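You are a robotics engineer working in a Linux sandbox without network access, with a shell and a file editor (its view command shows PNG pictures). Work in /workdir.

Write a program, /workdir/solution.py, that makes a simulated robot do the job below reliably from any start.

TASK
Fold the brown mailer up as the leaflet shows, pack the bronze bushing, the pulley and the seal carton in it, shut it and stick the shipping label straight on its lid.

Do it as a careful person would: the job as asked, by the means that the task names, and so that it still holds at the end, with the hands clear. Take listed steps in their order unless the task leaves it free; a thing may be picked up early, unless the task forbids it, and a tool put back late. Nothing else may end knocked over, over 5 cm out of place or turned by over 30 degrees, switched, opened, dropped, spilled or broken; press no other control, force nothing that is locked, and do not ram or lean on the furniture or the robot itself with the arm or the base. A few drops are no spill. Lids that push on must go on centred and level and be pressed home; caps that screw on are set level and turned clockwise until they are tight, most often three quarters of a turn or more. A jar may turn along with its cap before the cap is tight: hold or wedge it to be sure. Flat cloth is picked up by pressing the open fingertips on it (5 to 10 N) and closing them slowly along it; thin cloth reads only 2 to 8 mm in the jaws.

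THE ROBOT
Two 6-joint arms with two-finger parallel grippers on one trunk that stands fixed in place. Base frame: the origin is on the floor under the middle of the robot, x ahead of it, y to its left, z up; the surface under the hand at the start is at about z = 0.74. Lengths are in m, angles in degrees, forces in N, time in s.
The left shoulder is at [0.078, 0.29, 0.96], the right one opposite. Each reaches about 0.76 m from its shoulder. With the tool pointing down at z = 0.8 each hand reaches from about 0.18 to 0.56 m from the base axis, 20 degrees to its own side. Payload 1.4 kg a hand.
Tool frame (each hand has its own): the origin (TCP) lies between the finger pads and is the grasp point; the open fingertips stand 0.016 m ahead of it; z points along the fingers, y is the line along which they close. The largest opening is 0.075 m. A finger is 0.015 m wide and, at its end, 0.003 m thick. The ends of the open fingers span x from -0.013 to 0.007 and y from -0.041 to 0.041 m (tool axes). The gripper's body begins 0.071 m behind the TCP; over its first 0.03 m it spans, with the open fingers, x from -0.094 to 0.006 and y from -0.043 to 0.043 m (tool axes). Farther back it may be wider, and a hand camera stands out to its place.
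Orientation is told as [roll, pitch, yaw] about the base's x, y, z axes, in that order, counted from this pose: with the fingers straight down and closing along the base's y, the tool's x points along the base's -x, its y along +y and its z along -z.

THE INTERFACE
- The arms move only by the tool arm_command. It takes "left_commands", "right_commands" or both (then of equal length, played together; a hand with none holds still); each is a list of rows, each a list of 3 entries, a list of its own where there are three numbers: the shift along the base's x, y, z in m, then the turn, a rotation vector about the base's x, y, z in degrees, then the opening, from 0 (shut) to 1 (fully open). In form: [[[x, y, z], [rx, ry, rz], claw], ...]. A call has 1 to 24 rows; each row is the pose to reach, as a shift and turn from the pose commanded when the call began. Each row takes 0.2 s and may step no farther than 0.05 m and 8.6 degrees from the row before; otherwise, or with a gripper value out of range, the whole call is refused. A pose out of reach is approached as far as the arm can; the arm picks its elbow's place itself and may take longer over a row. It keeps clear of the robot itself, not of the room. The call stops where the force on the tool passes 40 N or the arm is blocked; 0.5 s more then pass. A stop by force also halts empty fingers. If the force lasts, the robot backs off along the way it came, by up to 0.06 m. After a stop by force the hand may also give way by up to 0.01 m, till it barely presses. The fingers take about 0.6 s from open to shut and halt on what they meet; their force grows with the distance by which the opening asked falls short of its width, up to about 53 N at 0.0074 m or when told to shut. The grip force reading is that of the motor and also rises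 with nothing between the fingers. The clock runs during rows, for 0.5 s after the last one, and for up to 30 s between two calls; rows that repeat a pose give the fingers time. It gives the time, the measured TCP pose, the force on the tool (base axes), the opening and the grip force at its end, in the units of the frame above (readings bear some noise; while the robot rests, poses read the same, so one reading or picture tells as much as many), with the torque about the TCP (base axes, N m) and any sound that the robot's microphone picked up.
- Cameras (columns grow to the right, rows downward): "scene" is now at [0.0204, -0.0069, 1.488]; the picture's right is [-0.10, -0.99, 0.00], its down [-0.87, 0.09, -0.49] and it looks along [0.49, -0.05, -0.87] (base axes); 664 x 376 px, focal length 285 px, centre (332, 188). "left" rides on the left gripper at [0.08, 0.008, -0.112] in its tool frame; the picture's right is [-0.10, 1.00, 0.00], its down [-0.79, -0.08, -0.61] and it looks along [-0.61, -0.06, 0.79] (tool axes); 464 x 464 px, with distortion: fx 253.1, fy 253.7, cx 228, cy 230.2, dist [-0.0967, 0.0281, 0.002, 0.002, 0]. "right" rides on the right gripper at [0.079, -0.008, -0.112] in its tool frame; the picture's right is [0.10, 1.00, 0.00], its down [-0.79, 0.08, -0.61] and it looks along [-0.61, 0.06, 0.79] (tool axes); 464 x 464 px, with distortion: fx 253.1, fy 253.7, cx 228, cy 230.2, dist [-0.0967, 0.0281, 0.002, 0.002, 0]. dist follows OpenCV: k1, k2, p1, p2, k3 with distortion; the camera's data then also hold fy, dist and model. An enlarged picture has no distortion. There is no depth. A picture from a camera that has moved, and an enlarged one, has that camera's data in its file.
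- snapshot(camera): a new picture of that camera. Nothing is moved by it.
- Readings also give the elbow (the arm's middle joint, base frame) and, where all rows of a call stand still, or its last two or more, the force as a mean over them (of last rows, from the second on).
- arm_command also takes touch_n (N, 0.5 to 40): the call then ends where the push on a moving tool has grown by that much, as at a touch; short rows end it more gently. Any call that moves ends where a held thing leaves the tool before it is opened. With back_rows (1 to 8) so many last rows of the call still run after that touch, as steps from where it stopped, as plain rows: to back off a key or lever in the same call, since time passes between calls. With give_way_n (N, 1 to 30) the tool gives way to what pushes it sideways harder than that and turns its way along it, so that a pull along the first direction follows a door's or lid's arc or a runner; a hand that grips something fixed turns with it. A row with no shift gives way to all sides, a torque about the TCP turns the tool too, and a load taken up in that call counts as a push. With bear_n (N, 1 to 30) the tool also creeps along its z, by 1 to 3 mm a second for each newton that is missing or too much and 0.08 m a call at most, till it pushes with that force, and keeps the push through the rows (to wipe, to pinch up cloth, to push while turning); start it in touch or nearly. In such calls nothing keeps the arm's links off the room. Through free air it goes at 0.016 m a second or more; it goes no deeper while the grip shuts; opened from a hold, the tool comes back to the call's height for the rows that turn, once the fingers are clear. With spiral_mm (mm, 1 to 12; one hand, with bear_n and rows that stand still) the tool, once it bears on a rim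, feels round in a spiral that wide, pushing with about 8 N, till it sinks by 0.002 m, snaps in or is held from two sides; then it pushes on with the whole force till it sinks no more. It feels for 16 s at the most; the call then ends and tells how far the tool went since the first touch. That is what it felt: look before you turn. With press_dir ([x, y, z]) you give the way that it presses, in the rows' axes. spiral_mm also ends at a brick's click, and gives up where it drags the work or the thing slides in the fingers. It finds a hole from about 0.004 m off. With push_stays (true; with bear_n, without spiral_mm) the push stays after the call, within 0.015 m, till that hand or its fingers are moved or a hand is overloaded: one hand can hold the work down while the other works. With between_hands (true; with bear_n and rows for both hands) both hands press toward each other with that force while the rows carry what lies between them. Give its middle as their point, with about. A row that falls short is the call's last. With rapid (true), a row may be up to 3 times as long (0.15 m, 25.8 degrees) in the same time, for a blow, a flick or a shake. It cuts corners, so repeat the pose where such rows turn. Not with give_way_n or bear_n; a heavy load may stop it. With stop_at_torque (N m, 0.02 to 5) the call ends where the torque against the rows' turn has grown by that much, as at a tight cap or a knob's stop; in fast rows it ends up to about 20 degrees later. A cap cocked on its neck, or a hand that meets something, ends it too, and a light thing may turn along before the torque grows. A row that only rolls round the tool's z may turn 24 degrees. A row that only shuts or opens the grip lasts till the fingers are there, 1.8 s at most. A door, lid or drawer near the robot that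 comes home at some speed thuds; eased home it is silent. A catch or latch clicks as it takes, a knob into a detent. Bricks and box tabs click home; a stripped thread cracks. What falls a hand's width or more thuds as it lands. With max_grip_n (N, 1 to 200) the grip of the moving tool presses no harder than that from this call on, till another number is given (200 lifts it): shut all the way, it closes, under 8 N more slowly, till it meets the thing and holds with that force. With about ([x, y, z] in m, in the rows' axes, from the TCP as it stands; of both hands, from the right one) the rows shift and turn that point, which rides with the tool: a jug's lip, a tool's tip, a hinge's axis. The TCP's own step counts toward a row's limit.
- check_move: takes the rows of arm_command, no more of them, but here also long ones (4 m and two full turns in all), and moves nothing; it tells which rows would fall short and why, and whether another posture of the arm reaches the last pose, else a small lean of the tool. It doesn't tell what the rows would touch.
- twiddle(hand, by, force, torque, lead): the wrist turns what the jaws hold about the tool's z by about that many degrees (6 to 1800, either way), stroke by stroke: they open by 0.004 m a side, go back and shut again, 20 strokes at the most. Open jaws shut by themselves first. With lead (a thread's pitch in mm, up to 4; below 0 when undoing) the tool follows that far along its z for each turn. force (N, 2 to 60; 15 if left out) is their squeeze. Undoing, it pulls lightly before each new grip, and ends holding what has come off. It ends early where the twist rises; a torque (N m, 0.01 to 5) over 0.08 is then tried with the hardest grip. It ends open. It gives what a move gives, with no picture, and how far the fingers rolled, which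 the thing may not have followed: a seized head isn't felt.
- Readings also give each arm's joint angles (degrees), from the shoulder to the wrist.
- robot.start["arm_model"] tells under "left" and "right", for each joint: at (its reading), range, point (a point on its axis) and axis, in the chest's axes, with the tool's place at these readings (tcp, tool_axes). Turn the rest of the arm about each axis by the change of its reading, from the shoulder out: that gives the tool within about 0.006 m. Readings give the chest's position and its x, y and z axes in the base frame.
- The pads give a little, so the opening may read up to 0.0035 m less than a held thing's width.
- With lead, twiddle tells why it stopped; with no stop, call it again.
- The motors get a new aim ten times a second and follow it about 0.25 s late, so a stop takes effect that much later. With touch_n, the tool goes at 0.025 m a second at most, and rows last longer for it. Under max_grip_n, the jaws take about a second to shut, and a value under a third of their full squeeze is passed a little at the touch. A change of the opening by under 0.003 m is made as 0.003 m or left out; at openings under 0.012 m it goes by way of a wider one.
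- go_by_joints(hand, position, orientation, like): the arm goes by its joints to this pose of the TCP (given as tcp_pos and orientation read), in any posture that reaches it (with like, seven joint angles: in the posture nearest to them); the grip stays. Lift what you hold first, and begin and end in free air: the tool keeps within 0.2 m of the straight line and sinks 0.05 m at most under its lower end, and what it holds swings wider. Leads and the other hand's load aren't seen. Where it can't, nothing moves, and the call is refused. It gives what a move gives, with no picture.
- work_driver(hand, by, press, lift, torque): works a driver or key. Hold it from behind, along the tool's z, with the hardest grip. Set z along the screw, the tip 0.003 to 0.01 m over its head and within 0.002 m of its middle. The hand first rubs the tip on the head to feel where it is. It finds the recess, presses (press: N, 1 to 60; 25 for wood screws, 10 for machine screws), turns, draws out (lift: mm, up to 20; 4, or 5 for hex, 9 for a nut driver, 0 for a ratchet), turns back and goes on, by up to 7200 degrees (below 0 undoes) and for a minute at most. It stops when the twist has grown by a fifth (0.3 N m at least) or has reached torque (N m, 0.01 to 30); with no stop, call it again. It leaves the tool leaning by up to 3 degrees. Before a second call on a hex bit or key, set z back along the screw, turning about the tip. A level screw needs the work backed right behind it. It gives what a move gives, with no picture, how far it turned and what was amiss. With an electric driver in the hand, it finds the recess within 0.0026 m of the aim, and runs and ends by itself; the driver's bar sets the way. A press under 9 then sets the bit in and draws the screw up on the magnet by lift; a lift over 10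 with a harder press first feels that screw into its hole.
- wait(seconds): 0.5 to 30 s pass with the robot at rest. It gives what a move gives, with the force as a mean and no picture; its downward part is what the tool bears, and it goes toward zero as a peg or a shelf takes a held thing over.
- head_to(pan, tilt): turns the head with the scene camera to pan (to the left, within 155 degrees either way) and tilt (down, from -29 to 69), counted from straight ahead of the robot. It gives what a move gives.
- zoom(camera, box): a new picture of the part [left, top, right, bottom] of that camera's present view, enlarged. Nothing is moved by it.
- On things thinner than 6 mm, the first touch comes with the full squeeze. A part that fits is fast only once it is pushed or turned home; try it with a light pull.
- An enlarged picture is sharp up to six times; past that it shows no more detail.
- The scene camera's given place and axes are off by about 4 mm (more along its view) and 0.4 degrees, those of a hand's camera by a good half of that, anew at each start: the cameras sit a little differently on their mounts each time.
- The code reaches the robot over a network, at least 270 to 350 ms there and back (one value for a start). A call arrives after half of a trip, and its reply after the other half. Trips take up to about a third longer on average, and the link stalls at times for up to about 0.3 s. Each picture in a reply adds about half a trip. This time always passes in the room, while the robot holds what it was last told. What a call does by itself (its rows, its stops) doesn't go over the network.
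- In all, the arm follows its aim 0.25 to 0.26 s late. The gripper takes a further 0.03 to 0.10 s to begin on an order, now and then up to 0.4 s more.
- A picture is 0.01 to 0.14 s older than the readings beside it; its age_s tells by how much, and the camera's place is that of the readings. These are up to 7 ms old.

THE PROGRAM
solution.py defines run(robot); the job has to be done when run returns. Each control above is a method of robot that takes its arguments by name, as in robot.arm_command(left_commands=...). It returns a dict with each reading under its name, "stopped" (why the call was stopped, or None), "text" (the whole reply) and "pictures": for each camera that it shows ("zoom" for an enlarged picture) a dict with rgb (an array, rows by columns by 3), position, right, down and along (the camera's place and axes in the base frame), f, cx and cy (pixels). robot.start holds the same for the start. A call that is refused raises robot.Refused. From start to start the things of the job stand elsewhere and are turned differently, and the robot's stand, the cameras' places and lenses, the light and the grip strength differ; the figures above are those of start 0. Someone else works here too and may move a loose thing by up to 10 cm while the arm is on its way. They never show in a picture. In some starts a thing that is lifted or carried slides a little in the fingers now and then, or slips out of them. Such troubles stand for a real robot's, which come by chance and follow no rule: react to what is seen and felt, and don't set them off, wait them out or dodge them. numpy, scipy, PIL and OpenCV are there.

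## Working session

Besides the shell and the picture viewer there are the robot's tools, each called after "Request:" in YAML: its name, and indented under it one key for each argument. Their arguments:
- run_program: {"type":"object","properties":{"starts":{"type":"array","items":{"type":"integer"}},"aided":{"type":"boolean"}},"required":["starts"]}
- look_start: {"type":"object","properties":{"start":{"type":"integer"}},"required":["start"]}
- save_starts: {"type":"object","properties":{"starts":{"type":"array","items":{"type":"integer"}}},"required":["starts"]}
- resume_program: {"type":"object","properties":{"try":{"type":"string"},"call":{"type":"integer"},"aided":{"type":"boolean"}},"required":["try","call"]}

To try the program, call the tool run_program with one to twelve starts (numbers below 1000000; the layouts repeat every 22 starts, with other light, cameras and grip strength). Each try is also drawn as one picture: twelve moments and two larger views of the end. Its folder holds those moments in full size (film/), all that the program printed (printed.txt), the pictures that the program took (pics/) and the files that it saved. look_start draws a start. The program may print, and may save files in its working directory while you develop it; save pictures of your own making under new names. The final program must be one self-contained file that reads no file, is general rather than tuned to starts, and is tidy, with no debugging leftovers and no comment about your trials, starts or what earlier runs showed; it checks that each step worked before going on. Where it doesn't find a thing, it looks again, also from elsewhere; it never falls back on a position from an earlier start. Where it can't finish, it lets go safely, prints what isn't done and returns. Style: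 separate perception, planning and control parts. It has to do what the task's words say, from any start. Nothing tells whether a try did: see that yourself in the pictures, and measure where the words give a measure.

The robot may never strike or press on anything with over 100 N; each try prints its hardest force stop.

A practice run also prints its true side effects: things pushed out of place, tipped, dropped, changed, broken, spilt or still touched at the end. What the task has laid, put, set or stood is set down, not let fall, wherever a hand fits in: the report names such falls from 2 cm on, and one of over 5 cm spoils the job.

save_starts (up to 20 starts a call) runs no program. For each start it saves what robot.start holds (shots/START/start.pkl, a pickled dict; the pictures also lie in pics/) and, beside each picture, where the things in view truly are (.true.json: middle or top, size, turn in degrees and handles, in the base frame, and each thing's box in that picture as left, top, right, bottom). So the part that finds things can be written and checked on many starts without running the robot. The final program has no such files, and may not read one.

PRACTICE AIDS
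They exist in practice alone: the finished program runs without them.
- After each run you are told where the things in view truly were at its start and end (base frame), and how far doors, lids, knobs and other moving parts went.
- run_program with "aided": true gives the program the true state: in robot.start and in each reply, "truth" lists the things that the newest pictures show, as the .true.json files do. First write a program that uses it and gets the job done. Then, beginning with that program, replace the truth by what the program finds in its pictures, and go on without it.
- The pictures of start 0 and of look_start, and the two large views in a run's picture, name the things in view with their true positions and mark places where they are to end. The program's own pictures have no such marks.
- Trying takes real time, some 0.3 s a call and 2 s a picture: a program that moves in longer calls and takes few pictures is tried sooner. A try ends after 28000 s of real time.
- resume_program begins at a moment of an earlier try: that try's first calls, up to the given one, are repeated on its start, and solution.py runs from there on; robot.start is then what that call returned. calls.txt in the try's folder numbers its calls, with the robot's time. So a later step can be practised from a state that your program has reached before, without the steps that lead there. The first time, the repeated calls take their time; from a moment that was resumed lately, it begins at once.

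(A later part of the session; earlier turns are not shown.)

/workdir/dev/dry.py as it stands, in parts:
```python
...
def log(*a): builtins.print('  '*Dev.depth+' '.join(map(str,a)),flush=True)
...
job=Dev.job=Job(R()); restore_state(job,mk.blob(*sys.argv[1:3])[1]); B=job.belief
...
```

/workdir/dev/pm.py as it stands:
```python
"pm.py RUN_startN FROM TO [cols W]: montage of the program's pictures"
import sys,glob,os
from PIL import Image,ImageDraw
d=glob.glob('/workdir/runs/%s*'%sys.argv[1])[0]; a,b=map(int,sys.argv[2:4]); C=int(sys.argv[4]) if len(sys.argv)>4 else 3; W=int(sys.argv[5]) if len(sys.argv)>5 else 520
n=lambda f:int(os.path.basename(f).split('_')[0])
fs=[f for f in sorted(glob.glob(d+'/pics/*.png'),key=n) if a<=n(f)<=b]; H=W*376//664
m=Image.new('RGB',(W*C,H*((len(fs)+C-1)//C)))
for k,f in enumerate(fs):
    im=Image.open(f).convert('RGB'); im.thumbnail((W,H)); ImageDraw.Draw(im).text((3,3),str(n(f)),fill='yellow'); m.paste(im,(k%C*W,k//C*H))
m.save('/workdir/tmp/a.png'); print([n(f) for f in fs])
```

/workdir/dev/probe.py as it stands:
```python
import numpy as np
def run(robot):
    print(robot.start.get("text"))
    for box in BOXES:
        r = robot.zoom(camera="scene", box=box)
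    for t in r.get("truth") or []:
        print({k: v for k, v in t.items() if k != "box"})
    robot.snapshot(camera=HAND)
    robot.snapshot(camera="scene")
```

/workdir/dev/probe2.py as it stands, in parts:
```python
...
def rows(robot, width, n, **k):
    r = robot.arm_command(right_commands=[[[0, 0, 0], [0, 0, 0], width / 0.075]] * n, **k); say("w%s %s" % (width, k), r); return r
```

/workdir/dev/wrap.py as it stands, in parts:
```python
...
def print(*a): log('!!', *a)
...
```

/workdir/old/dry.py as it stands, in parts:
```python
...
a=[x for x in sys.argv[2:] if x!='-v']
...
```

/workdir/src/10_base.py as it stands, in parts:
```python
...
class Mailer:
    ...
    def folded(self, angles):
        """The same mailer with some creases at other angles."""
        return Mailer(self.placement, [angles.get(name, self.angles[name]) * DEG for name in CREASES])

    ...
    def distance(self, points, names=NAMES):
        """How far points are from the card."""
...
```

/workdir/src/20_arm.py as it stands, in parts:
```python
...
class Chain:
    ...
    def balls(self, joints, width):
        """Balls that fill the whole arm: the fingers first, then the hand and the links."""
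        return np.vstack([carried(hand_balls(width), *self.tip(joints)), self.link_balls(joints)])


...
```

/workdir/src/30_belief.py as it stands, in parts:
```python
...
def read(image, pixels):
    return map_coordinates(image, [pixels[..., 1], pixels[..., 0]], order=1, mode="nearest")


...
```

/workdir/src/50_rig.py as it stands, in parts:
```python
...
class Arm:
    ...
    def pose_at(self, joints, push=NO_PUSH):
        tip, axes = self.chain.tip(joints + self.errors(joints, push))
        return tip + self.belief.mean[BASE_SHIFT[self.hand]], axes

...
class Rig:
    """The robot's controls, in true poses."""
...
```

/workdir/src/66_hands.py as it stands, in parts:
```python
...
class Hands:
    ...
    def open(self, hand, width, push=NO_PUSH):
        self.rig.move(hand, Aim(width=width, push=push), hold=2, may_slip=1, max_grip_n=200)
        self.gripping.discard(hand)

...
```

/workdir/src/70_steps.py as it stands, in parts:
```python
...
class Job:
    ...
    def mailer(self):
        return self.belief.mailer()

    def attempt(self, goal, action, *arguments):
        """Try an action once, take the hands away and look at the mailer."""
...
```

View /workdir/tmp/a.png

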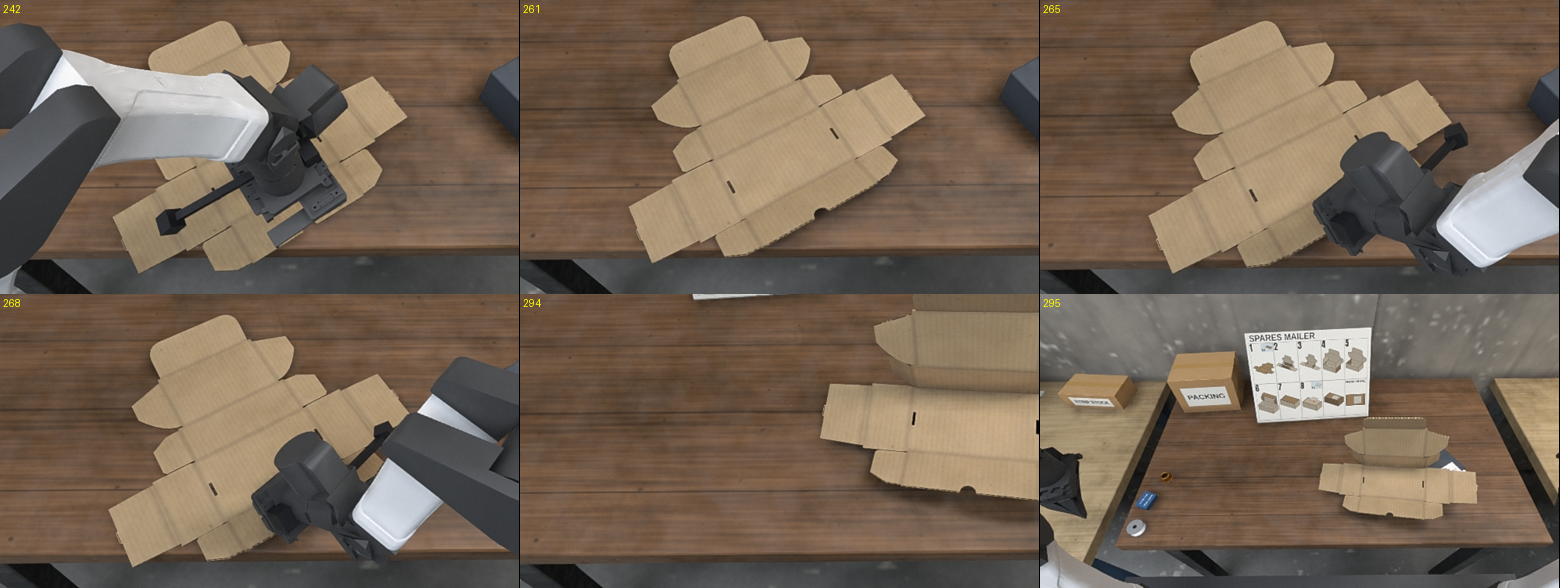

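```bash
cd /workdir && python3 - <<'EOF'
import glob,numpy as np
for d in sorted(glob.glob('runs/12[78]_*')+glob.glob('runs/134_*')):
    C=[l.split() for l in open(d+'/calls.txt')]; t=np.array([float(c[1]) for c in C]); dt=np.r_[0,np.diff(t)]
    k=next(i for i,c in enumerate(C) if c[3]=='wait' and dt[i]>6); j=next(i for i in range(k,len(C)) if C[i][3]=='zoom')
    print(d[5:],int(d.split('start')[1])%22,np.round(dt[k+1:j],1).tolist())
EOF
sed -n 60,172p src/62_strokes.py | cut -c1-170; grep -n "def clear_of" -A4 src/*.py | cut -d- -f3-; grep -n "def rest_aim" -A10 src/*.py | cut -d- -f3-
```

```text
127_start626 10 [4.6, 1.8, 3.2, 3.1, 5.7, 2.6]
127_start627 11 [4.6, 1.7, 3.3, 3.1, 5.7, 2.8]
127_start628 12 [4.8, 1.7, 3.1, 3.2, 5.7, 2.8]
127_start629 13 [4.7, 1.7, 3.1, 3.0, 5.7, 3.0]
127_start630 14 [4.7, 1.6, 3.1, 3.0, 5.0]
127_start631 15 [4.7, 1.7, 3.1, 3.0, 5.7, 3.0]
127_start632 16 [4.7, 1.7, 3.3, 3.1, 5.7, 2.7]
127_start633 17 [4.6, 1.7, 3.0, 3.0, 5.7, 2.6]
127_start634 18 [4.6, 1.6, 3.0, 4.1, 4.6]
127_start635 19 [4.7, 1.8, 3.1, 3.0, 4.9]
127_start636 20 [4.7, 1.6, 3.3, 3.0, 5.7, 2.2]
127_start637 21 [4.8, 1.8, 3.1, 3.3, 5.8, 3.4]
128_start638 0 [4.7, 1.8, 3.4, 3.0, 5.8, 2.2]
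128_start639 1 [4.6, 1.7, 3.0, 3.1, 4.8]
128_start640 2 [4.9, 1.7, 3.3, 3.1, 5.6, 2.7]
128_start641 3 [4.7, 1.6, 3.2, 3.1, 5.6, 2.2]
128_start642 4 [4.7, 1.8, 3.3, 2.8, 5.7, 3.4]
128_start643 5 [4.8, 1.6, 3.4, 3.0, 5.8, 2.9]
128_start644 6 [4.7, 1.7, 3.1, 3.1, 4.6]
128_start645 7 [4.6, 1.7, 3.2, 3.0, 5.7, 2.2]
128_start646 8 [4.7, 1.8, 3.0, 3.1, 5.8, 3.3]
128_start647 9 [4.7, 1.7, 3.3, 3.1, 5.6, 2.3]
134_start704 0 [4.6, 1.6, 3.3, 3.0, 5.7, 2.6]
134_start705 1 [4.6, 1.6, 3.0, 3.0, 5.6, 3.0]
134_start706 2 [4.7, 1.6, 3.2, 3.0, 5.7, 2.6]
134_start707 3 [4.7, 1.6, 3.3, 3.1, 5.7, 2.7]
134_start708 4 [4.7, 1.7, 3.3, 3.2, 5.7, 3.1]
134_start709 5 [4.7, 1.7, 3.2, 3.1, 5.7, 2.8]
134_start710 6 [4.7, 1.7, 3.1, 3.1, 5.6, 2.8]
134_start711 7 [4.6, 1.7, 3.4, 3.1, 5.7, 3.1]
134_start712 8 [4.7, 1.7, 3.3, 3.0, 5.7, 3.2]
134_start713 9 [4.7, 1.6, 3.3, 3.1, 5.7, 2.2]
134_start714 10 [4.7, 1.8, 3.2, 3.1, 5.7, 2.2]
134_start728 2 [4.7, 1.7, 3.2, 3.1, 5.6, 2.7]


def require_room(hand, cost, limit=150):
    if cost > limit:
        raise Failure(f"the {hand} hand has no room for its work")


class Planner:
    """Finds attitudes and ways that keep an arm within its reach and off everything that it is not to touch."""

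    def __init__(self, arms, belief):
        self.arms, self.belief = arms, belief
        self.target = None  # the thing that a hand is to come close to

    def obstacles(self):
        """Balls that fill what stands on the table."""
        balls = [np.zeros(4)]
        for name, sighting in self.belief.things.items():
            if name == LABEL:
                rows = (0.025, 0.05, 0.085) if name == self.target else (-0.02, 0.01, 0.05, 0.085)
                balls += [np.r_[sighting.at((x, y, -0.023)), 0.022 if name == self.target else 0.03] for x in (-0.04, 0, 0.04) for y in rows]
            elif name != self.target and is_inside(self.belief.mailer(), sighting):
                balls += [np.r_[point, 0.0] for point in sighting.at(SHAPES[name] * [0.65, 0.65, 0] + 8 * MM * UP)]
            elif name != self.target:
                balls.append(np.r_[sighting.place, 0.025])
        return np.array(balls)

    def idle(self, hand):
        """The balls of an arm at rest."""
        return self.swept(hand, [rest_aim(hand)])

    def costs(self, hand, tips, axes, width, mailers, others=None, caution=1.0, leeway=0.0):
        """How bad poses are (under 1: good, over 20: unfit), and their joint readings.

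        Caution multiplies the room that the hand keeps behind its fingertips; leeway is more room all round, for each pose.
        """
        arm = self.arms[hand]
        others = self.arms[other(hand)].balls() if others is None else others
        joints = arm.postures(tips, axes)
        margins = np.minimum(arm.chain.margin(joints), np.nan_to_num(arm.chain.solve(tips, axes)[:, 2] / DEG) - 22)
        costs, fit = np.full(len(tips), np.inf), margins > 3
        if not fit.any():
            return costs, joints
        shape = hand_balls(width)
        spare, leeway = caution * np.clip(0.12 * (-shape[:, 2] - 4 * MM), 0, 8 * MM), np.broadcast_to(leeway, len(tips))[:, None]
        costs[fit] = (np.maximum(14 - margins[fit], 0) / 4) ** 2 + 0.5 * (1 + axes[fit, 2, 2])
        balls, links = carried(shape, tips[fit], axes[fit]), arm.chain.link_balls(joints[fit])
        numbers = np.flatnonzero(fit)

        def add(cost):
            """Add to the costs, and drop the poses that have become hopeless."""
            nonlocal numbers, balls, links
            costs[numbers] += cost
            keep = costs[numbers] < 40 + 2 * costs[numbers].min()
            costs[numbers[~keep]] += 1000
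            numbers, balls, links = numbers[keep], balls[keep], links[keep]

        def forward():
            return np.concatenate([balls, links[:, :5]], 1)

        def large():
            return np.concatenate([balls[:, shape[:, 3] > 5 * MM], links], 1)

        add(shortfall(balls[..., 2] - balls[..., 3] - 2 * spare / caution - leeway[numbers] - TABLE_Z, 3 * MM)
            + shortfall(room_to_body(forward()), 4 * MM)
            + shortfall(self.belief.table.back - 0.01 - large()[..., 0] - large()[..., 3], 5 * MM)
            + shortfall(np.linalg.norm(links[:, 5:, :3] - balls[:, -1:, :3], axis=2) - 0.085, 5 * MM))
        rods = [ends @ np.swapaxes(axes[numbers], 1, 2) + tips[numbers, None] for ends in hand_rods(width)]
        add(np.max([shortfall(-m.pierced(*rods), 1.5 * MM) for m in mailers], 0))
        spares = np.r_[spare, [caution * 13 * MM] * 5] + leeway[numbers]
        add(np.max([shortfall(m.distance(forward()[..., :3]) - forward()[..., 3] - spares, 3 * MM) for m in mailers], 0))
        add(shortfall(gaps(padded(large()), padded(others[others[:, 3] > 5 * MM])), 3 * MM))
        add(shortfall(gaps(forward(), self.obstacles()) - np.maximum(leeway[numbers], 12 * MM), 3 * MM))
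        return costs, joints

    def choose(self, hand, sequences, shapes, others=None, penalties=0.0):
        """The cost and the number of the best of some sequences of aims, at whose stages the mailer has given shapes."""
        worst = np.zeros(len(sequences))
        for aims, mailers in zip(zip(*sequences), shapes):
            tips, axes, widths, _ = map(np.array, zip(*aims))
            costs, joints = self.costs(hand, tips, axes, widths.max(), mailers, others)
            costs += [strain(CHAINS[hand], q, aim.push) if aim.push.any() and cost < 100 else 0 for aim, q, cost in zip(aims, joints, costs)]
            worst = np.maximum(worst, costs)
        return (worst + penalties).min(), int((worst + penalties).argmin())

    def stroke(self, hand, phases, others=None):
        """The aims of the best way through the touches, phase by phase."""
        total, postures, history = np.zeros(1), None, []
        for touch in sum(phases, []):
            axes = ATTITUDES if touch.attitudes is None else touch.attitudes
            tips = tips_for(touch, axes)
            costs, joints = self.costs(hand, tips, axes, 0.0, touch.mailers, others)
            best = np.argsort(costs)[:min(500, (costs < 1000).sum())]
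            if len(best) == 0:
                raise Failure(f"the {hand} hand finds no way to {np.round(touch.place, 3)}")
            steps = np.zeros((1, len(best))) if postures is None else cdist(postures, joints[best]) / DEG
            steps = (steps / 22) ** 2 + (np.maximum(steps - 28, 0) / 4) ** 2
            ways = total[:, None] + steps
            total, postures = ways.min(0) + costs[best], joints[best]
            history.append((axes[best], ways.argmin(0), costs[best], tips[best], touch))
        aims, worst, index = [], 0.0, total.argmin()
        for axes, before, costs, tips, touch in history[::-1]:
            aims.append(Aim(tips[index], axes[index], 0.0, touch.force * touch.toward))
            worst, index = max(worst, costs[index]), before[index]
        require_room(hand, worst)
        return [[aims.pop() for _ in phase] for phase in phases]

    def swept(self, hand, aims):
        """The larger balls that an arm fills on its way through aims."""
        arm = self.arms[hand]
        balls = np.vstack([arm.balls(arm.postures(aim.tip, aim.axes), aim.width) for aim in aims])
        return balls[balls[:, 3] > 5 * MM]

src/60_plans.py:89:def clear_of_feeder(belief, x, yaw):
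    return max([Stand(x, y, yaw) for y in np.arange(0.05, 0.2, 0.01)], key=lambda stand: min(room_for_blank(stand, belief), 0.03))


def stand_for_tuck(belief):

src/62_strokes.py:57:def clear_of(aim):
    """Where a hand waits before it takes an aim, and after it."""
    return raised(drawn_back(aim, 0.05), 0.02)._replace(push=NO_PUSH)


src/60_plans.py:8:def rest_aim(hand):
    """Out of the scene camera's way. The fingers stay as they are, so that they cannot take anything along."""
    side = CHAINS[hand].side
    return Aim(np.array([0.26, 0.50 * side, 0.96]), turn(UP, 20 * side) @ DOWN)


def ready_aim(hand):
    return Aim(np.array([0.30, 0.32 * CHAINS[hand].side, 0.95]), DOWN, 0.0)


def leaning(toward, lean, camera_side):
```

```bash
cd /workdir && (cat dev/probe.py; echo 'BOXES=[[220,90,600,310]]; HAND="right"') > solution.py
```

```text
(no output)
```

Request:
resume_program:
  try: "134_start710"
  call: 250
  aided: true

```text
start 710: the program ran to its end; ended at 562 s after 3 calls; force stops 1, the hardest at 40 N; side effects: none; picture: runs/135_start710/film.png
truly, at the start (base frame, m): brown mailer middle [0.545, 0.022, 0.741], turned 80.0 degrees; bronze bushing middle [0.336, 0.26, 0.749], turned -6.0 degrees; brown mailer inside top [0.541, 0.022, 0.743], turned 80.0 degrees; pulley middle [0.624, 0.362, 0.748], turned 3.0 degrees; seal carton middle [0.437, 0.252, 0.748], turned 59.0 degrees; shipping label middle [0.448, -0.389, 0.815], turned -59.0 degrees; brown mailer left lid wing middle [0.365, -0.054, 0.741], turned to 0.0 degrees (shut 90.0, open 0.0); brown mailer tuck flap middle [0.307, 0.063, 0.741], turned to -0.0 degrees (shut 90.0, open 0.0); brown mailer lid middle [0.383, 0.05, 0.741], turned to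 -0.0 degrees (shut 90.0, open 0.0); brown mailer left back ear middle [0.446, -0.075, 0.741], turned to 0.0 degrees (shut 90.0, open 0.0); brown mailer back wall middle [0.463, 0.036, 0.741], turned to -0.0 degrees (shut 90.0, open 0.0); brown mailer left wall top middle [0.518, -0.136, 0.741], turned to -0.0 degrees (shut 90.0, open 0.0); brown mailer left outer wall middle [0.524, -0.102, 0.741], turned to -0.0 degrees (shut 90.0, open 0.0); brown mailer left inner wall middle [0.512, -0.169, 0.741], turned to -0.0 degrees (shut 90.0, open 0.0); brown mailer right lid wing middle [0.401, 0.153, 0.741], turned to 0.0 degrees (shut 90.0, open 0.0); brown mailer right back ear middle [0.484, 0.146, 0.741], turned to 0.0 degrees (shut 90.0, open 0.0)
truly, at the end (base frame, m): brown mailer middle [0.443, -0.219, 0.79], turned -103.0 degrees; bronze bushing middle [0.495, 0.501, 0.749], turned 44.0 degrees; brown mailer inside top [0.447, -0.22, 0.792], turned -103.0 degrees; pulley middle [0.321, 0.532, 0.748], turned 85.0 degrees; seal carton middle [0.408, 0.531, 0.748], turned 162.0 degrees; shipping label middle [0.448, -0.389, 0.815], turned -59.0 degrees; brown mailer right inner wall middle [0.401, -0.403, 0.832], turned to 0.2 degrees (shut 90.0, open 0.0); brown mailer right wall top middle [0.408, -0.371, 0.824], turned to 0.3 degrees (shut 90.0, open 0.0); brown mailer right outer wall middle [0.416, -0.338, 0.817], turned to 0.4 degrees (shut 90.0, open 0.0); brown mailer right front ear middle [0.341, -0.309, 0.809], turned to 0.0 degrees (shut 90.0, open 0.0); brown mailer right back ear middle [0.481, -0.327, 0.854], turned to -38.4 degrees (shut 90.0, open 0.0); brown mailer right lid wing middle [0.476, -0.305, 0.932], turned to 0.3 degrees (shut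 90.0, open 0.0); label feeder middle [0.489, -0.364, 0.777], turned -59.0 degrees; brown mailer back wall middle [0.491, -0.221, 0.831], turned to 84.9 degrees (shut 90.0, open 0.0); brown mailer front wall middle [0.364, -0.202, 0.786], turned to 22.4 degrees (shut 90.0, open 0.0); brown mailer lid middle [0.499, -0.205, 0.909], turned to -15.3 degrees (shut 90.0, open 0.0)
truly, parts that move: brown mailer left lid wing turns from 90 (shut) to 0 (open) degrees: 0 at the start, 0 to 6.7 on the way, 1.4 at the end; brown mailer tuck flap turns from 90 (shut) to 0 (open) degrees: -0 at the start, -0 to 54 on the way, 26.1 at the end; brown mailer lid turns from 90 (shut) to 0 (open) degrees: -0 at the start, -36.4 to 13.5 on the way, -15.3 at the end; brown mailer left back ear turns from 90 (shut) to 0 (open) degrees: 0 at the start, -63.4 to 0.1 on the way, -35.5 at the end; brown mailer back wall turns from 90 (shut) to 0 (open) degrees: -0 at the start, -0 to 158 on the way, 84.9 at the end; brown mailer left wall top turns from 90 (shut) to 0 (open) degrees: -0 at the start, -0 to 0.8 on the way, 0.8 at the end; brown mailer left outer wall turns from 90 (shut) to 0 (open) degrees: -0 at the start, -0 to 2.3 on the way, 2.3 at the end; brown mailer left inner wall turns from 90 (shut) to 0 (open) degrees: -0 at the start, -0 to 0.6 on the way, 0.6 at the end
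e', 'top': [0.447, -0.22, 0.792], 'size': [0.142, 0.076], 'yaw': -103.0}
{'name': 'pulley', 'centre': [0.321, 0.532, 0.748], 'size': [0.042, 0.042, 0.017], 'yaw': 85.0, 'tilt': 0, 'foot_top_z': [0.74, 0.757]}
{'name': 'seal carton', 'centre': [0.408, 0.531, 0.748], 'size': [0.05, 0.04, 0.017], 'yaw': 162.0, 'tilt': 0, 'foot_top_z': [0.74, 0.757]}
{'name': 'shipping label', 'centre': [0.448, -0.389, 0.815], 'size': [0.076, 0.07, 0.0], 'yaw': -59.0, 'tilt': 0, 'foot_top_z': [0.815, 0.816]}
{'name': 'brown mailer right inner wall', 'centre': [0.401, -0.404, 0.832], 'handles': [[0.396, -0.426, 0.837]], 'moves': 'turns', 'axis': [-0.96, 0.18, -0.2], 'pivot': [0.408, -0.374, 0.825], 'now': 0.2, 'shut_open': [90.0, 0.0]}
{'name': 'brown mailer right wall top', 'centre': [0.408, -0.371, 0.824], 'moves': 'turns', 'axis': [-0.96, 0.18, -0.2], 'pivot': [0.409, -0.368, 0.824], 'now': 0.3, 'shut_open': [90.0, 0.0]}
{'name': 'brown mailer right outer wall', 'centre': [0.416, -0.338, 0.817], 'moves': 'turns', 'axis': [-0.96, 0.18, -0.2], 'pivot': [0.423, -0.308, 0.81], 'now': 0.4, 'shut_open': [90.0, 0.0]}
{'name': 'brown mailer right front ear', 'centre': [0.341, -0.31, 0.809], 'handles': [[0.341, -0.327, 0.812]], 'moves': 'turns', 'axis': [-0.95, 0.26, 0.18], 'pivot': [0.344, -0.287, 0.805], 'now': 0.0, 'shut_open': [90.0, 0.0]}
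{'name': 'brown mailer right back ear', 'centre': [0.481, -0.327, 0.854], 'handles': [[0.489, -0.342, 0.854]], 'moves': 'turns', 'axis': [0.06, -0.23, -0.97], 'pivot': [0.471, -0.306, 0.85], 'now': -38.4, 'shut_open': [90.0, 0.0]}
{'name': 'brown mailer right lid wing', 'centre': [0.476, -0.305, 0.932], 'handles': [[0.472, -0.325, 0.946]], 'moves': 'turns', 'axis': [-0.19, -0.17, -0.97], 'pivot': [0.48, -0.284, 0.925], 'now': 0.3, 'shut_open': [90.0, 0.0]}
{'name': 'label feeder', 'centre': [0.489, -0.364, 0.777], 'size': [0.12, 0.118, 0.075], 'yaw': -59.0, 'tilt': 0, 'foot_top_z': [0.74, 0.815]}
{'name': 'brown mailer back wall', 'centre': [0.491, -0.221, 0.831], 'moves': 'turns', 'axis': [-0.22, -0.95, 0.21], 'pivot': [0.493, -0.228, 0.8], 'now': 84.9, 'shut_open': [90.0, 0.0]}
{'name': 'brown mailer front wall', 'centre': [0.364, -0.202, 0.785], 'moves': 'turns', 'axis': [0.22, 0.95, -0.21], 'pivot': [0.394, -0.21, 0.78], 'now': 22.4, 'shut_open': [90.0, 0.0]}
{'name': 'brown mailer lid', 'centre': [0.499, -0.205, 0.909], 'moves': 'turns', 'axis': [-0.22, -0.95, 0.21], 'pivot': [0.489, -0.214, 0.861], 'now': -15.3, 'shut_open': [90.0, 0.0]}
```

```bash
cd /workdir && cp old/final_134.py solution.py; head -26 runs/135_start710/printed.txt | grep -E "right|heard" | cut -c1-150; python3 dev/pm.py 135_start710 0 999 3 520; cat dev/dry.py; for f in 268_zoom; do cat runs/134_start710/pics/$f.json; done; grep -n "def hand_balls" -B3 -A32 src/*.py | cut -d- -f3- | cut -c1-170
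```

```text
right_tcp_pos: [0.3839, -0.3817, 0.8911]
right_orientation: [-5.7, -8.3, 31.2]
right_contact_force: [-0.5, 0.4, -1.8]
right_ft_torque: [-0.03, -0.03, 0.01]
right_gripper_width: 0.0
right_gripper_force: 45.1
right_joint angles: [-9.8, 14.4, 0.0, 108.3, 47.4, 88.8, -40.5]
right_elbow: [0.144, -0.3149, 1.216]
right joints allow a turn about the tool's z of: [170.0, -80.0]
[294, 295, 296]
"python3 dev/dry.py RUN MARK [LAST] [python] : runs the plans with an ideal robot and ideal card"
import sys,os; sys.path.insert(0,'/workdir/dev'); import mk,pickle,numpy as np
os.makedirs('/workdir/tmp/dry%d'%os.getpid(),exist_ok=True); os.chdir('/workdir/tmp/dry%d'%os.getpid())
exec(compile(mk.source(sys.argv[3] if len(sys.argv)>3 else 8),'solution.py','exec'))
def log(*a): builtins.print('  '*Dev.depth+' '.join(map(str,a)),flush=True)
Dev.tell=float(os.environ.get('TELL',8))
class R:
    start=pickle.load(open('/workdir/shots/5/start.pkl','rb')); Refused=KeyError
job=Dev.job=Job(R()); restore_state(job,mk.blob(*sys.argv[1:3])[1]); B=job.belief
def play(s,rows,hold=0,may_slip=0,**o):
    n=max(map(len,rows.values())); gap=1; mar=99; low=9; body=9
    for k in range(n):
        for h,r in rows.items(): a=s.arms[h]; a.row=r[min(k,len(r)-1)]; a.joints=a.row.wanted; a.width=max(a.row.width,getattr(Dev,'held',{}).get(h,0)); mar=min(mar,a.chain.margin(a.joints))
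        L={h:a.balls() for h,a in s.arms.items()}
        gap=min(gap,gap_between(*L.values())); low=min([low]+[(L[h][66:,2]-L[h][66:,3]).min()-TABLE_Z for h in rows]); body=min([body]+[room_to_body(s.arms[h].chain.balls(s.arms[h].row.command,s.arms[h].width)[:-12]).min() for h in rows])
    Dev.n+=1
    if gap<0.022 or mar<4 or low<0.008 or body<-0.006: log('!',[f.name for f in traceback.extract_stack()[-5:-1]],list(rows),'gap %.0f margin %.0f low %.0f body %.0f'%(gap*1e3,mar,low*1e3,body*1e3))
    return {}
Rig.play=play; Rig.settle=Rig.turn_head=Rig.wait=Rig.resync=lambda *a,**k:None
def look(s,**k): B.trust(B.mean[:22].copy(),.01,3,2); B.seen=B.mean[:22].copy()
def glance(s): B.seen[:6]=B.mean[:6]
Eyes.look,Eyes.glance=look,glance
Eyes.find=lambda s,n:B.things[n]; Eyes.sight_from=lambda s,h,n,*a:B.things[n]
Eyes.spot=lambda s,n,near,reach=.05:Sighting(near,job.mailer.yaw,float(reach>.04))
_grip=Hands.grip
def grip(s,h,f,width=0.0,push=NO_PUSH):
    t=job.planner.target; Dev.held={h:Dev.cw-.002 if t in PARTS else .058 if width else 0}; job.rig.clicks+=1; return _grip(s,h,f,width,push)
_pc=plan_carry
def plan_carry(*a):
    c=_pc(*a); Dev.cw=c.width; return c
_open=Hands.open
def open_(s,*a): Dev.held={}; _open(s,*a)
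Hands.grip,Hands.open=grip,open_
if len(sys.argv)>4: exec(sys.argv[4])
t=time.time()
for Dev.step,(name,step) in list(enumerate(job.steps()))[Dev.step:LAST+1]:
    log('#%d == %s (%.0f s)'%(Dev.n,name,time.time()-t)); step()
log('ok',Dev.n,'%.0f s'%(time.time()-t))
{"position": [0.0253, -0.0001, 1.4932], "right": [-0.0008, -1.0, 0.0], "down": [-0.8296, 0.0007, -0.5583], "along": [0.5583, -0.0004, -0.8296], "f": 734.4, "cx": 388.7, "cy": 118.9, "age_s": 0.044}    return np.swapaxes(np.vstack([finger, finger * [1, -1, 1], FINGER_RODS[2:]]), 0, 1)


src/20_arm.py:46:def hand_balls(width):
    finger = FINGER_BALLS + [0, width / 2, 0, 0]
    return np.vstack([finger, finger * [1, -1, 1, 1], BODY_BALLS])


def carried(balls, tips, axes):
    """Balls of the tool's frame at one pose or at many."""
    centres = balls[:, :3] @ np.swapaxes(axes, -1, -2) + tips[..., None, :]
    return np.concatenate([centres, np.broadcast_to(balls[:, 3:], centres.shape[:-1] + (1,))], -1)


class Chain:
    """The six joints of one arm."""

    def __init__(self, hand):
        self.side = 1 if hand == "left" else -1
        y, mirror = 0.3 * self.side, -self.side
        self.base = np.array([0.06, y, TABLE_Z])
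        self.zero = np.radians([0, 0, 90, 90, 90, 0])
        self.limits = np.radians([[-148, 173], [-88, 118], [20, 175], [-88, 88], [2, 178], [-118, 118]])
        self.points = np.array(
            [[0.06, y, 0.919], [0.08, y, 0.96], [0.08, y, 1.224], [0.325, y, 1.284], [0.3645, y, 1.21], [0.325, y, 1.1747]]
        )
        self.axes = np.array([[0, 0, mirror], [0, 1, 0], [0, 1, 0], [0, 1, 0], [-mirror, 0, 0], [0, 0, -mirror]], float)
        self.tcp = np.array([0.281, y, 1.0436])

    def forward(self, joints):
        """TCP, tool axes, and a point and the direction of each joint's axis."""
        rotation, shift, points, axes = np.eye(3), np.zeros(3), [], []
        for point, axis, angle in zip(self.points, self.axes, joints - self.zero):
            points.append(rotation @ point + shift)
            axes.append(rotation @ axis)
            step = exp_rot(axis * angle)
```

View /workdir/tmp/a.png

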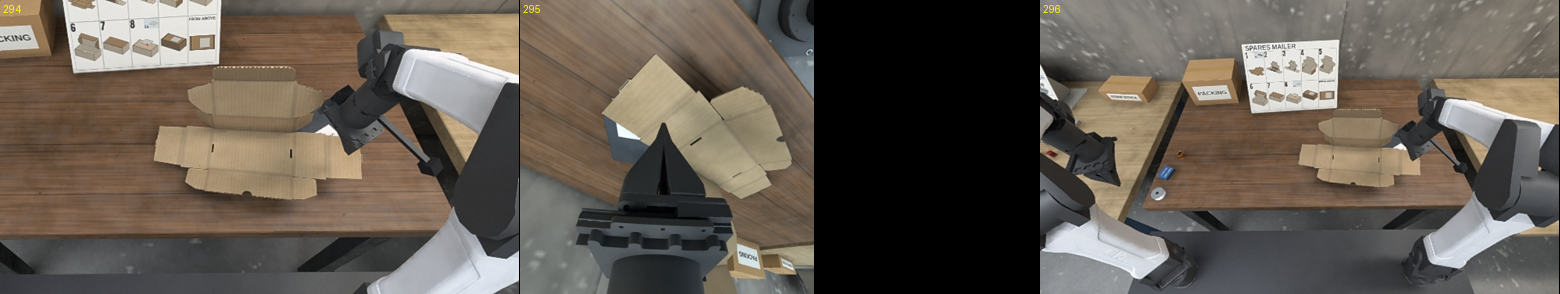

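```bash
cd /workdir && cat > tmp/rt.py <<'EOF'
_p=Rig.play
def play2(s,rows,hold=0,may_slip=0,**o):
    st=[f.name for f in traceback.extract_stack()]
    if 'right' in rows and ('retire' in st or 'let_go' in st):
        M=job.mailer.folded({'back wall':85,'lid':-15,'tuck flap':26}); a=s.arms['right']; out=[]
        rs=rows['right'] if 'retire' in st else rows['right'][-1:]
        for k,r in enumerate(rs):
            b=a.balls(r.wanted,0.0); d=M.distance(b[:,:3])-b[:,3]; i=d.argmin(); tip,ax=a.pose_at(r.wanted)
            out.append('%d: tip%s z%s x%s gap %.0f ball %d at %s'%(k,np.round((tip-M.origin)@M.axes*1e3).astype(int).tolist(),np.round(ax[:,2]@M.axes,1).tolist(),np.round(ax[:,0]@M.axes,1).tolist(),d[i]*1e3,i,np.round((b[i,:3]-M.origin)@M.axes*1e3).astype(int).tolist()))
        if os.environ.get('V'): log('\n'.join(out[::2]))
        else: log(len(out),min(out,key=lambda s:float(s.split('gap ')[1].split()[0])))
    return _p(s,rows,hold,may_slip,**o)
Rig.play=play2; Dev.tell=99
job.attempt('bw',job.raise_back_wall); sys.exit()
EOF
cat > dev/rt.sh <<'EOF'
#!/bin/bash
cd /workdir; m=$(grep -m1 "> the back wall" runs/$1/log.txt | grep -o "#[0-9]*" | tr -d '#'); echo "== $1 $(OMP_NUM_THREADS=1 OPENBLAS_NUM_THREADS=1 python3 dev/dry.py $1 $m 8 "exec(open('/workdir/tmp/rt.py').read())" 2>&1 | grep -v '^#')"
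EOF
chmod +x dev/rt.sh; V=1 dev/rt.sh 120_start226; ls -d runs/120_* runs/126_* | sed 's/runs.//' | xargs -P2 -n1 dev/rt.sh
```

```text
== 120_start226   0: tip[26, -56, 61] z[-0.2, 0.7, -0.7] x[1.0, 0.2, -0.0] gap 49 ball 7 at [22, -62, 63]
0: tip[62, -49, 60] z[-0.1, 0.7, -0.7] x[1.0, 0.1, -0.1] gap 51 ball 0 at [68, -51, 60]
2: tip[136, -47, 62] z[0.0, 0.6, -0.8] x[1.0, -0.2, -0.1] gap 54 ball 0 at [141, -51, 62]
4: tip[207, -62, 70] z[0.1, 0.5, -0.8] x[0.9, -0.5, -0.2] gap 86 ball 3 at [203, -62, 71]
6: tip[272, -91, 81] z[0.2, 0.4, -0.9] x[0.7, -0.7, -0.2] gap 142 ball 3 at [269, -90, 83]
8: tip[328, -133, 98] z[0.2, 0.3, -0.9] x[0.5, -0.9, -0.2] gap 194 ball 3 at [325, -131, 100]
10: tip[371, -185, 119] z[0.2, 0.2, -1.0] x[0.2, -1.0, -0.2] gap 235 ball 5 at [369, -188, 123]
12: tip[400, -243, 144] z[0.2, 0.1, -1.0] x[-0.1, -1.0, -0.2] gap 297 ball 2 at [399, -243, 145]
14: tip[414, -304, 172] z[0.1, 0.1, -1.0] x[-0.4, -0.9, -0.1] gap 326 ball 33 at [413, -310, 173]
16: tip[413, -363, 203] z[0.0, 0.0, -1.0] x[-0.7, -0.7, -0.0] gap 341 ball 107 at [145, -463, 225]
== 120_start225   1 0: tip[27, -57, 60] z[-0.2, 0.7, -0.7] x[1.0, 0.2, -0.0] gap 49 ball 3 at [24, -60, 60]
19 0: tip[27, -56, 80] z[-0.2, 0.7, -0.7] x[1.0, 0.2, -0.0] gap 125 ball 33 at [32, -55, 82]
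== 120_start224   1 0: tip[22, -55, 62] z[-0.1, 0.7, -0.7] x[1.0, 0.0, -0.1] gap 52 ball 0 at [27, -57, 62]
20 1: tip[99, -12, 106] z[0.1, 0.7, -0.7] x[1.0, -0.2, -0.1] gap 69 ball 36 at [96, -11, 108]
== 120_start227   1 0: tip[27, -55, 62] z[-0.2, 0.6, -0.7] x[1.0, 0.1, -0.3] gap 50 ball 0 at [33, -56, 61]
19 1: tip[99, -13, 99] z[-0.1, 0.7, -0.7] x[0.9, -0.2, -0.3] gap 70 ball 36 at [96, -12, 102]
== 120_start226   1 0: tip[26, -56, 61] z[-0.2, 0.7, -0.7] x[1.0, 0.2, -0.0] gap 49 ball 7 at [22, -62, 63]
18 0: tip[62, -49, 60] z[-0.1, 0.7, -0.7] x[1.0, 0.1, -0.1] gap 51 ball 0 at [68, -51, 60]
== 120_start230   1 0: tip[7, -53, 63] z[-0.2, 0.6, -0.8] x[1.0, 0.2, -0.1] gap 51 ball 0 at [13, -54, 63]
17 0: tip[49, -44, 65] z[-0.1, 0.6, -0.8] x[1.0, 0.1, -0.1] gap 57 ball 0 at [55, -46, 65]
== 120_start232   1 0: tip[29, -59, 58] z[-0.3, 0.7, -0.6] x[0.9, 0.0, -0.4] gap 45 ball 0 at [34, -61, 56]
21 1: tip[100, -13, 89] z[-0.1, 0.8, -0.6] x[0.9, -0.2, -0.4] gap 70 ball 36 at [97, -13, 93]
== 120_start233   1 0: tip[8, -56, 60] z[-0.2, 0.7, -0.7] x[1.0, 0.2, -0.1] gap 47 ball 7 at [5, -62, 63]
18 0: tip[46, -49, 60] z[-0.2, 0.7, -0.7] x[1.0, 0.1, -0.1] gap 50 ball 0 at [52, -51, 59]
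== 120_start234   1 0: tip[8, -61, 56] z[-0.2, 0.8, -0.6] x[0.8, -0.2, -0.6] gap 38 ball 20 at [13, -94, 73]
21 0: tip[39, -54, 54] z[-0.2, 0.8, -0.6] x[0.8, -0.3, -0.6] gap 39 ball 4 at [43, -60, 53]
== 120_start237   1 0: tip[6, -57, 61] z[-0.2, 0.7, -0.7] x[0.9, -0.0, -0.3] gap 45 ball 4 at [12, -62, 61]
18 0: tip[44, -50, 61] z[-0.2, 0.7, -0.7] x[0.9, -0.2, -0.3] gap 48 ball 0 at [49, -53, 59]
== 120_start238   1 0: tip[-13, -56, 61] z[-0.2, 0.7, -0.7] x[0.9, -0.0, -0.3] gap 41 ball 16 at [-6, -78, 74]
18 0: tip[26, -49, 61] z[-0.2, 0.7, -0.7] x[0.9, -0.1, -0.3] gap 46 ball 4 at [30, -54, 62]
== 120_start241   ! ['hold_down', 'move', 'move_together', 'play2'] ['right'] gap 299 margin 37 low 30 body -8
  1 0: tip[30, -57, 60] z[-0.3, 0.7, -0.7] x[1.0, 0.2, -0.1] gap 50 ball 0 at [35, -57, 59]
  ! ['withdraw', 'move', 'move_together', 'play2'] ['right'] gap 179 margin 32 low 30 body -8
20 0: tip[29, -56, 80] z[-0.3, 0.7, -0.7] x[1.0, 0.2, -0.1] gap 123 ball 33 at [35, -54, 81]
== 120_start242   1 0: tip[29, -53, 63] z[-0.2, 0.6, -0.8] x[1.0, 0.3, -0.0] gap 53 ball 3 at [26, -56, 63]
17 0: tip[69, -49, 63] z[-0.2, 0.6, -0.8] x[1.0, 0.2, -0.1] gap 56 ball 0 at [75, -50, 63]
== 126_start132   1 0: tip[26, -54, 62] z[-0.2, 0.6, -0.8] x[1.0, 0.2, -0.1] gap 52 ball 3 at [23, -57, 63]
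17 0: tip[64, -48, 63] z[-0.1, 0.6, -0.8] x[1.0, 0.0, -0.1] gap 55 ball 0 at [70, -50, 63]
== 126_start113   1 0: tip[26, -54, 62] z[-0.2, 0.6, -0.8] x[1.0, 0.2, -0.1] gap 53 ball 3 at [22, -57, 63]
17 0: tip[65, -48, 64] z[-0.1, 0.6, -0.8] x[1.0, 0.0, -0.1] gap 56 ball 0 at [71, -50, 63]
== 126_start213   1 0: tip[8, -56, 61] z[-0.3, 0.7, -0.7] x[0.9, 0.0, -0.3] gap 44 ball 4 at [13, -61, 61]
19 3: tip[50, -50, 100] z[-0.2, 0.7, -0.7] x[0.9, -0.1, -0.3] gap 114 ball 34 at [53, -50, 101]
== 126_start231   1 0: tip[-13, -58, 59] z[-0.2, 0.7, -0.6] x[0.9, -0.1, -0.4] gap 44 ball 4 at [-9, -64, 59]
20 3: tip[27, -51, 98] z[-0.1, 0.7, -0.7] x[0.9, -0.2, -0.4] gap 123 ball 33 at [33, -52, 98]
== 126_start233   1 0: tip[27, -57, 60] z[-0.2, 0.7, -0.7] x[1.0, 0.2, -0.1] gap 47 ball 7 at [24, -63, 63]
18 0: tip[63, -51, 59] z[-0.1, 0.7, -0.7] x[1.0, 0.1, -0.1] gap 48 ball 0 at [69, -52, 59]
== 126_start232   ! ['hold_down', 'move', 'move_together', 'play2'] ['right'] gap 309 margin 30 low 31 body -10
  1 0: tip[27, -56, 61] z[-0.2, 0.7, -0.7] x[1.0, 0.2, -0.0] gap 50 ball 3 at [24, -59, 61]
  ! ['withdraw', 'move', 'move_together', 'play2'] ['right'] gap 175 margin 30 low 31 body -10
18 0: tip[64, -50, 60] z[-0.1, 0.7, -0.7] x[1.0, 0.1, -0.1] gap 51 ball 0 at [69, -51, 59]
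== 126_start518   1 0: tip[29, -59, 58] z[-0.3, 0.7, -0.6] x[0.9, 0.0, -0.4] gap 45 ball 0 at [34, -61, 56]
22 0: tip[55, -42, 62] z[-0.2, 0.7, -0.6] x[0.9, -0.1, -0.4] gap 54 ball 0 at [60, -44, 59]
== 126_start524   1 0: tip[6, -58, 60] z[-0.2, 0.7, -0.7] x[0.9, -0.0, -0.3] gap 44 ball 4 at [11, -63, 60]
19 0: tip[41, -51, 59] z[-0.1, 0.7, -0.7] x[0.9, -0.2, -0.4] gap 46 ball 0 at [46, -54, 58]
```

```bash
cd /workdir && cmp solution.py old/final_134.py && echo same && wc -l solution.py && ls && ls -d runs/* 2>/dev/null | tail -20; cat dev/ends.py
```

```text
same
3442 solution.py
dev
old
pics
runs
shots
solution.py
src
start0
tmp
runs/128_start646
runs/128_start647
runs/129_start640
runs/130_start643
runs/131_start643
runs/132_start643
runs/133_start643
runs/134_start704
runs/134_start705
runs/134_start706
runs/134_start707
runs/134_start708
runs/134_start709
runs/134_start710
runs/134_start711
runs/134_start712
runs/134_start713
runs/134_start714
runs/134_start728
runs/135_start710
import sys,glob,os
from PIL import Image,ImageDraw
run=sys.argv[1]; ds=sorted(glob.glob('/workdir/runs/%s_start*'%run)); W,H=330,250
m=Image.new('RGB',(W*6,H*((len(ds)+2)//3)))
for k,d in enumerate(ds):
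    fs=sorted(glob.glob(d+'/pics/*.png'),key=lambda f:int(os.path.basename(f).split('_')[0]))
    r=max(i for i,f in enumerate(fs) if f.endswith('_left.png'))
    nums=[int(os.path.basename(f).split('_')[0]) for f in fs]
    js=[i for i in range(r+3,len(fs)) if nums[i]-nums[i-3]==3 and not any(f.endswith('_right.png') for f in fs[r:i+1])]
    if not js: print(d,[os.path.basename(f) for f in fs[r:r+14]])
    j=max(js or [r+4])
    for c,f in enumerate((fs[j-1],fs[-2])):
        im=Image.open(f).convert('RGB'); im.thumbnail((W,H)); ImageDraw.Draw(im).text((3,3),d.split('start')[-1],fill='yellow')
        m.paste(im,((k%3*2+c)*W,k//3*H))
m.save('/workdir/tmp/a.png')
```

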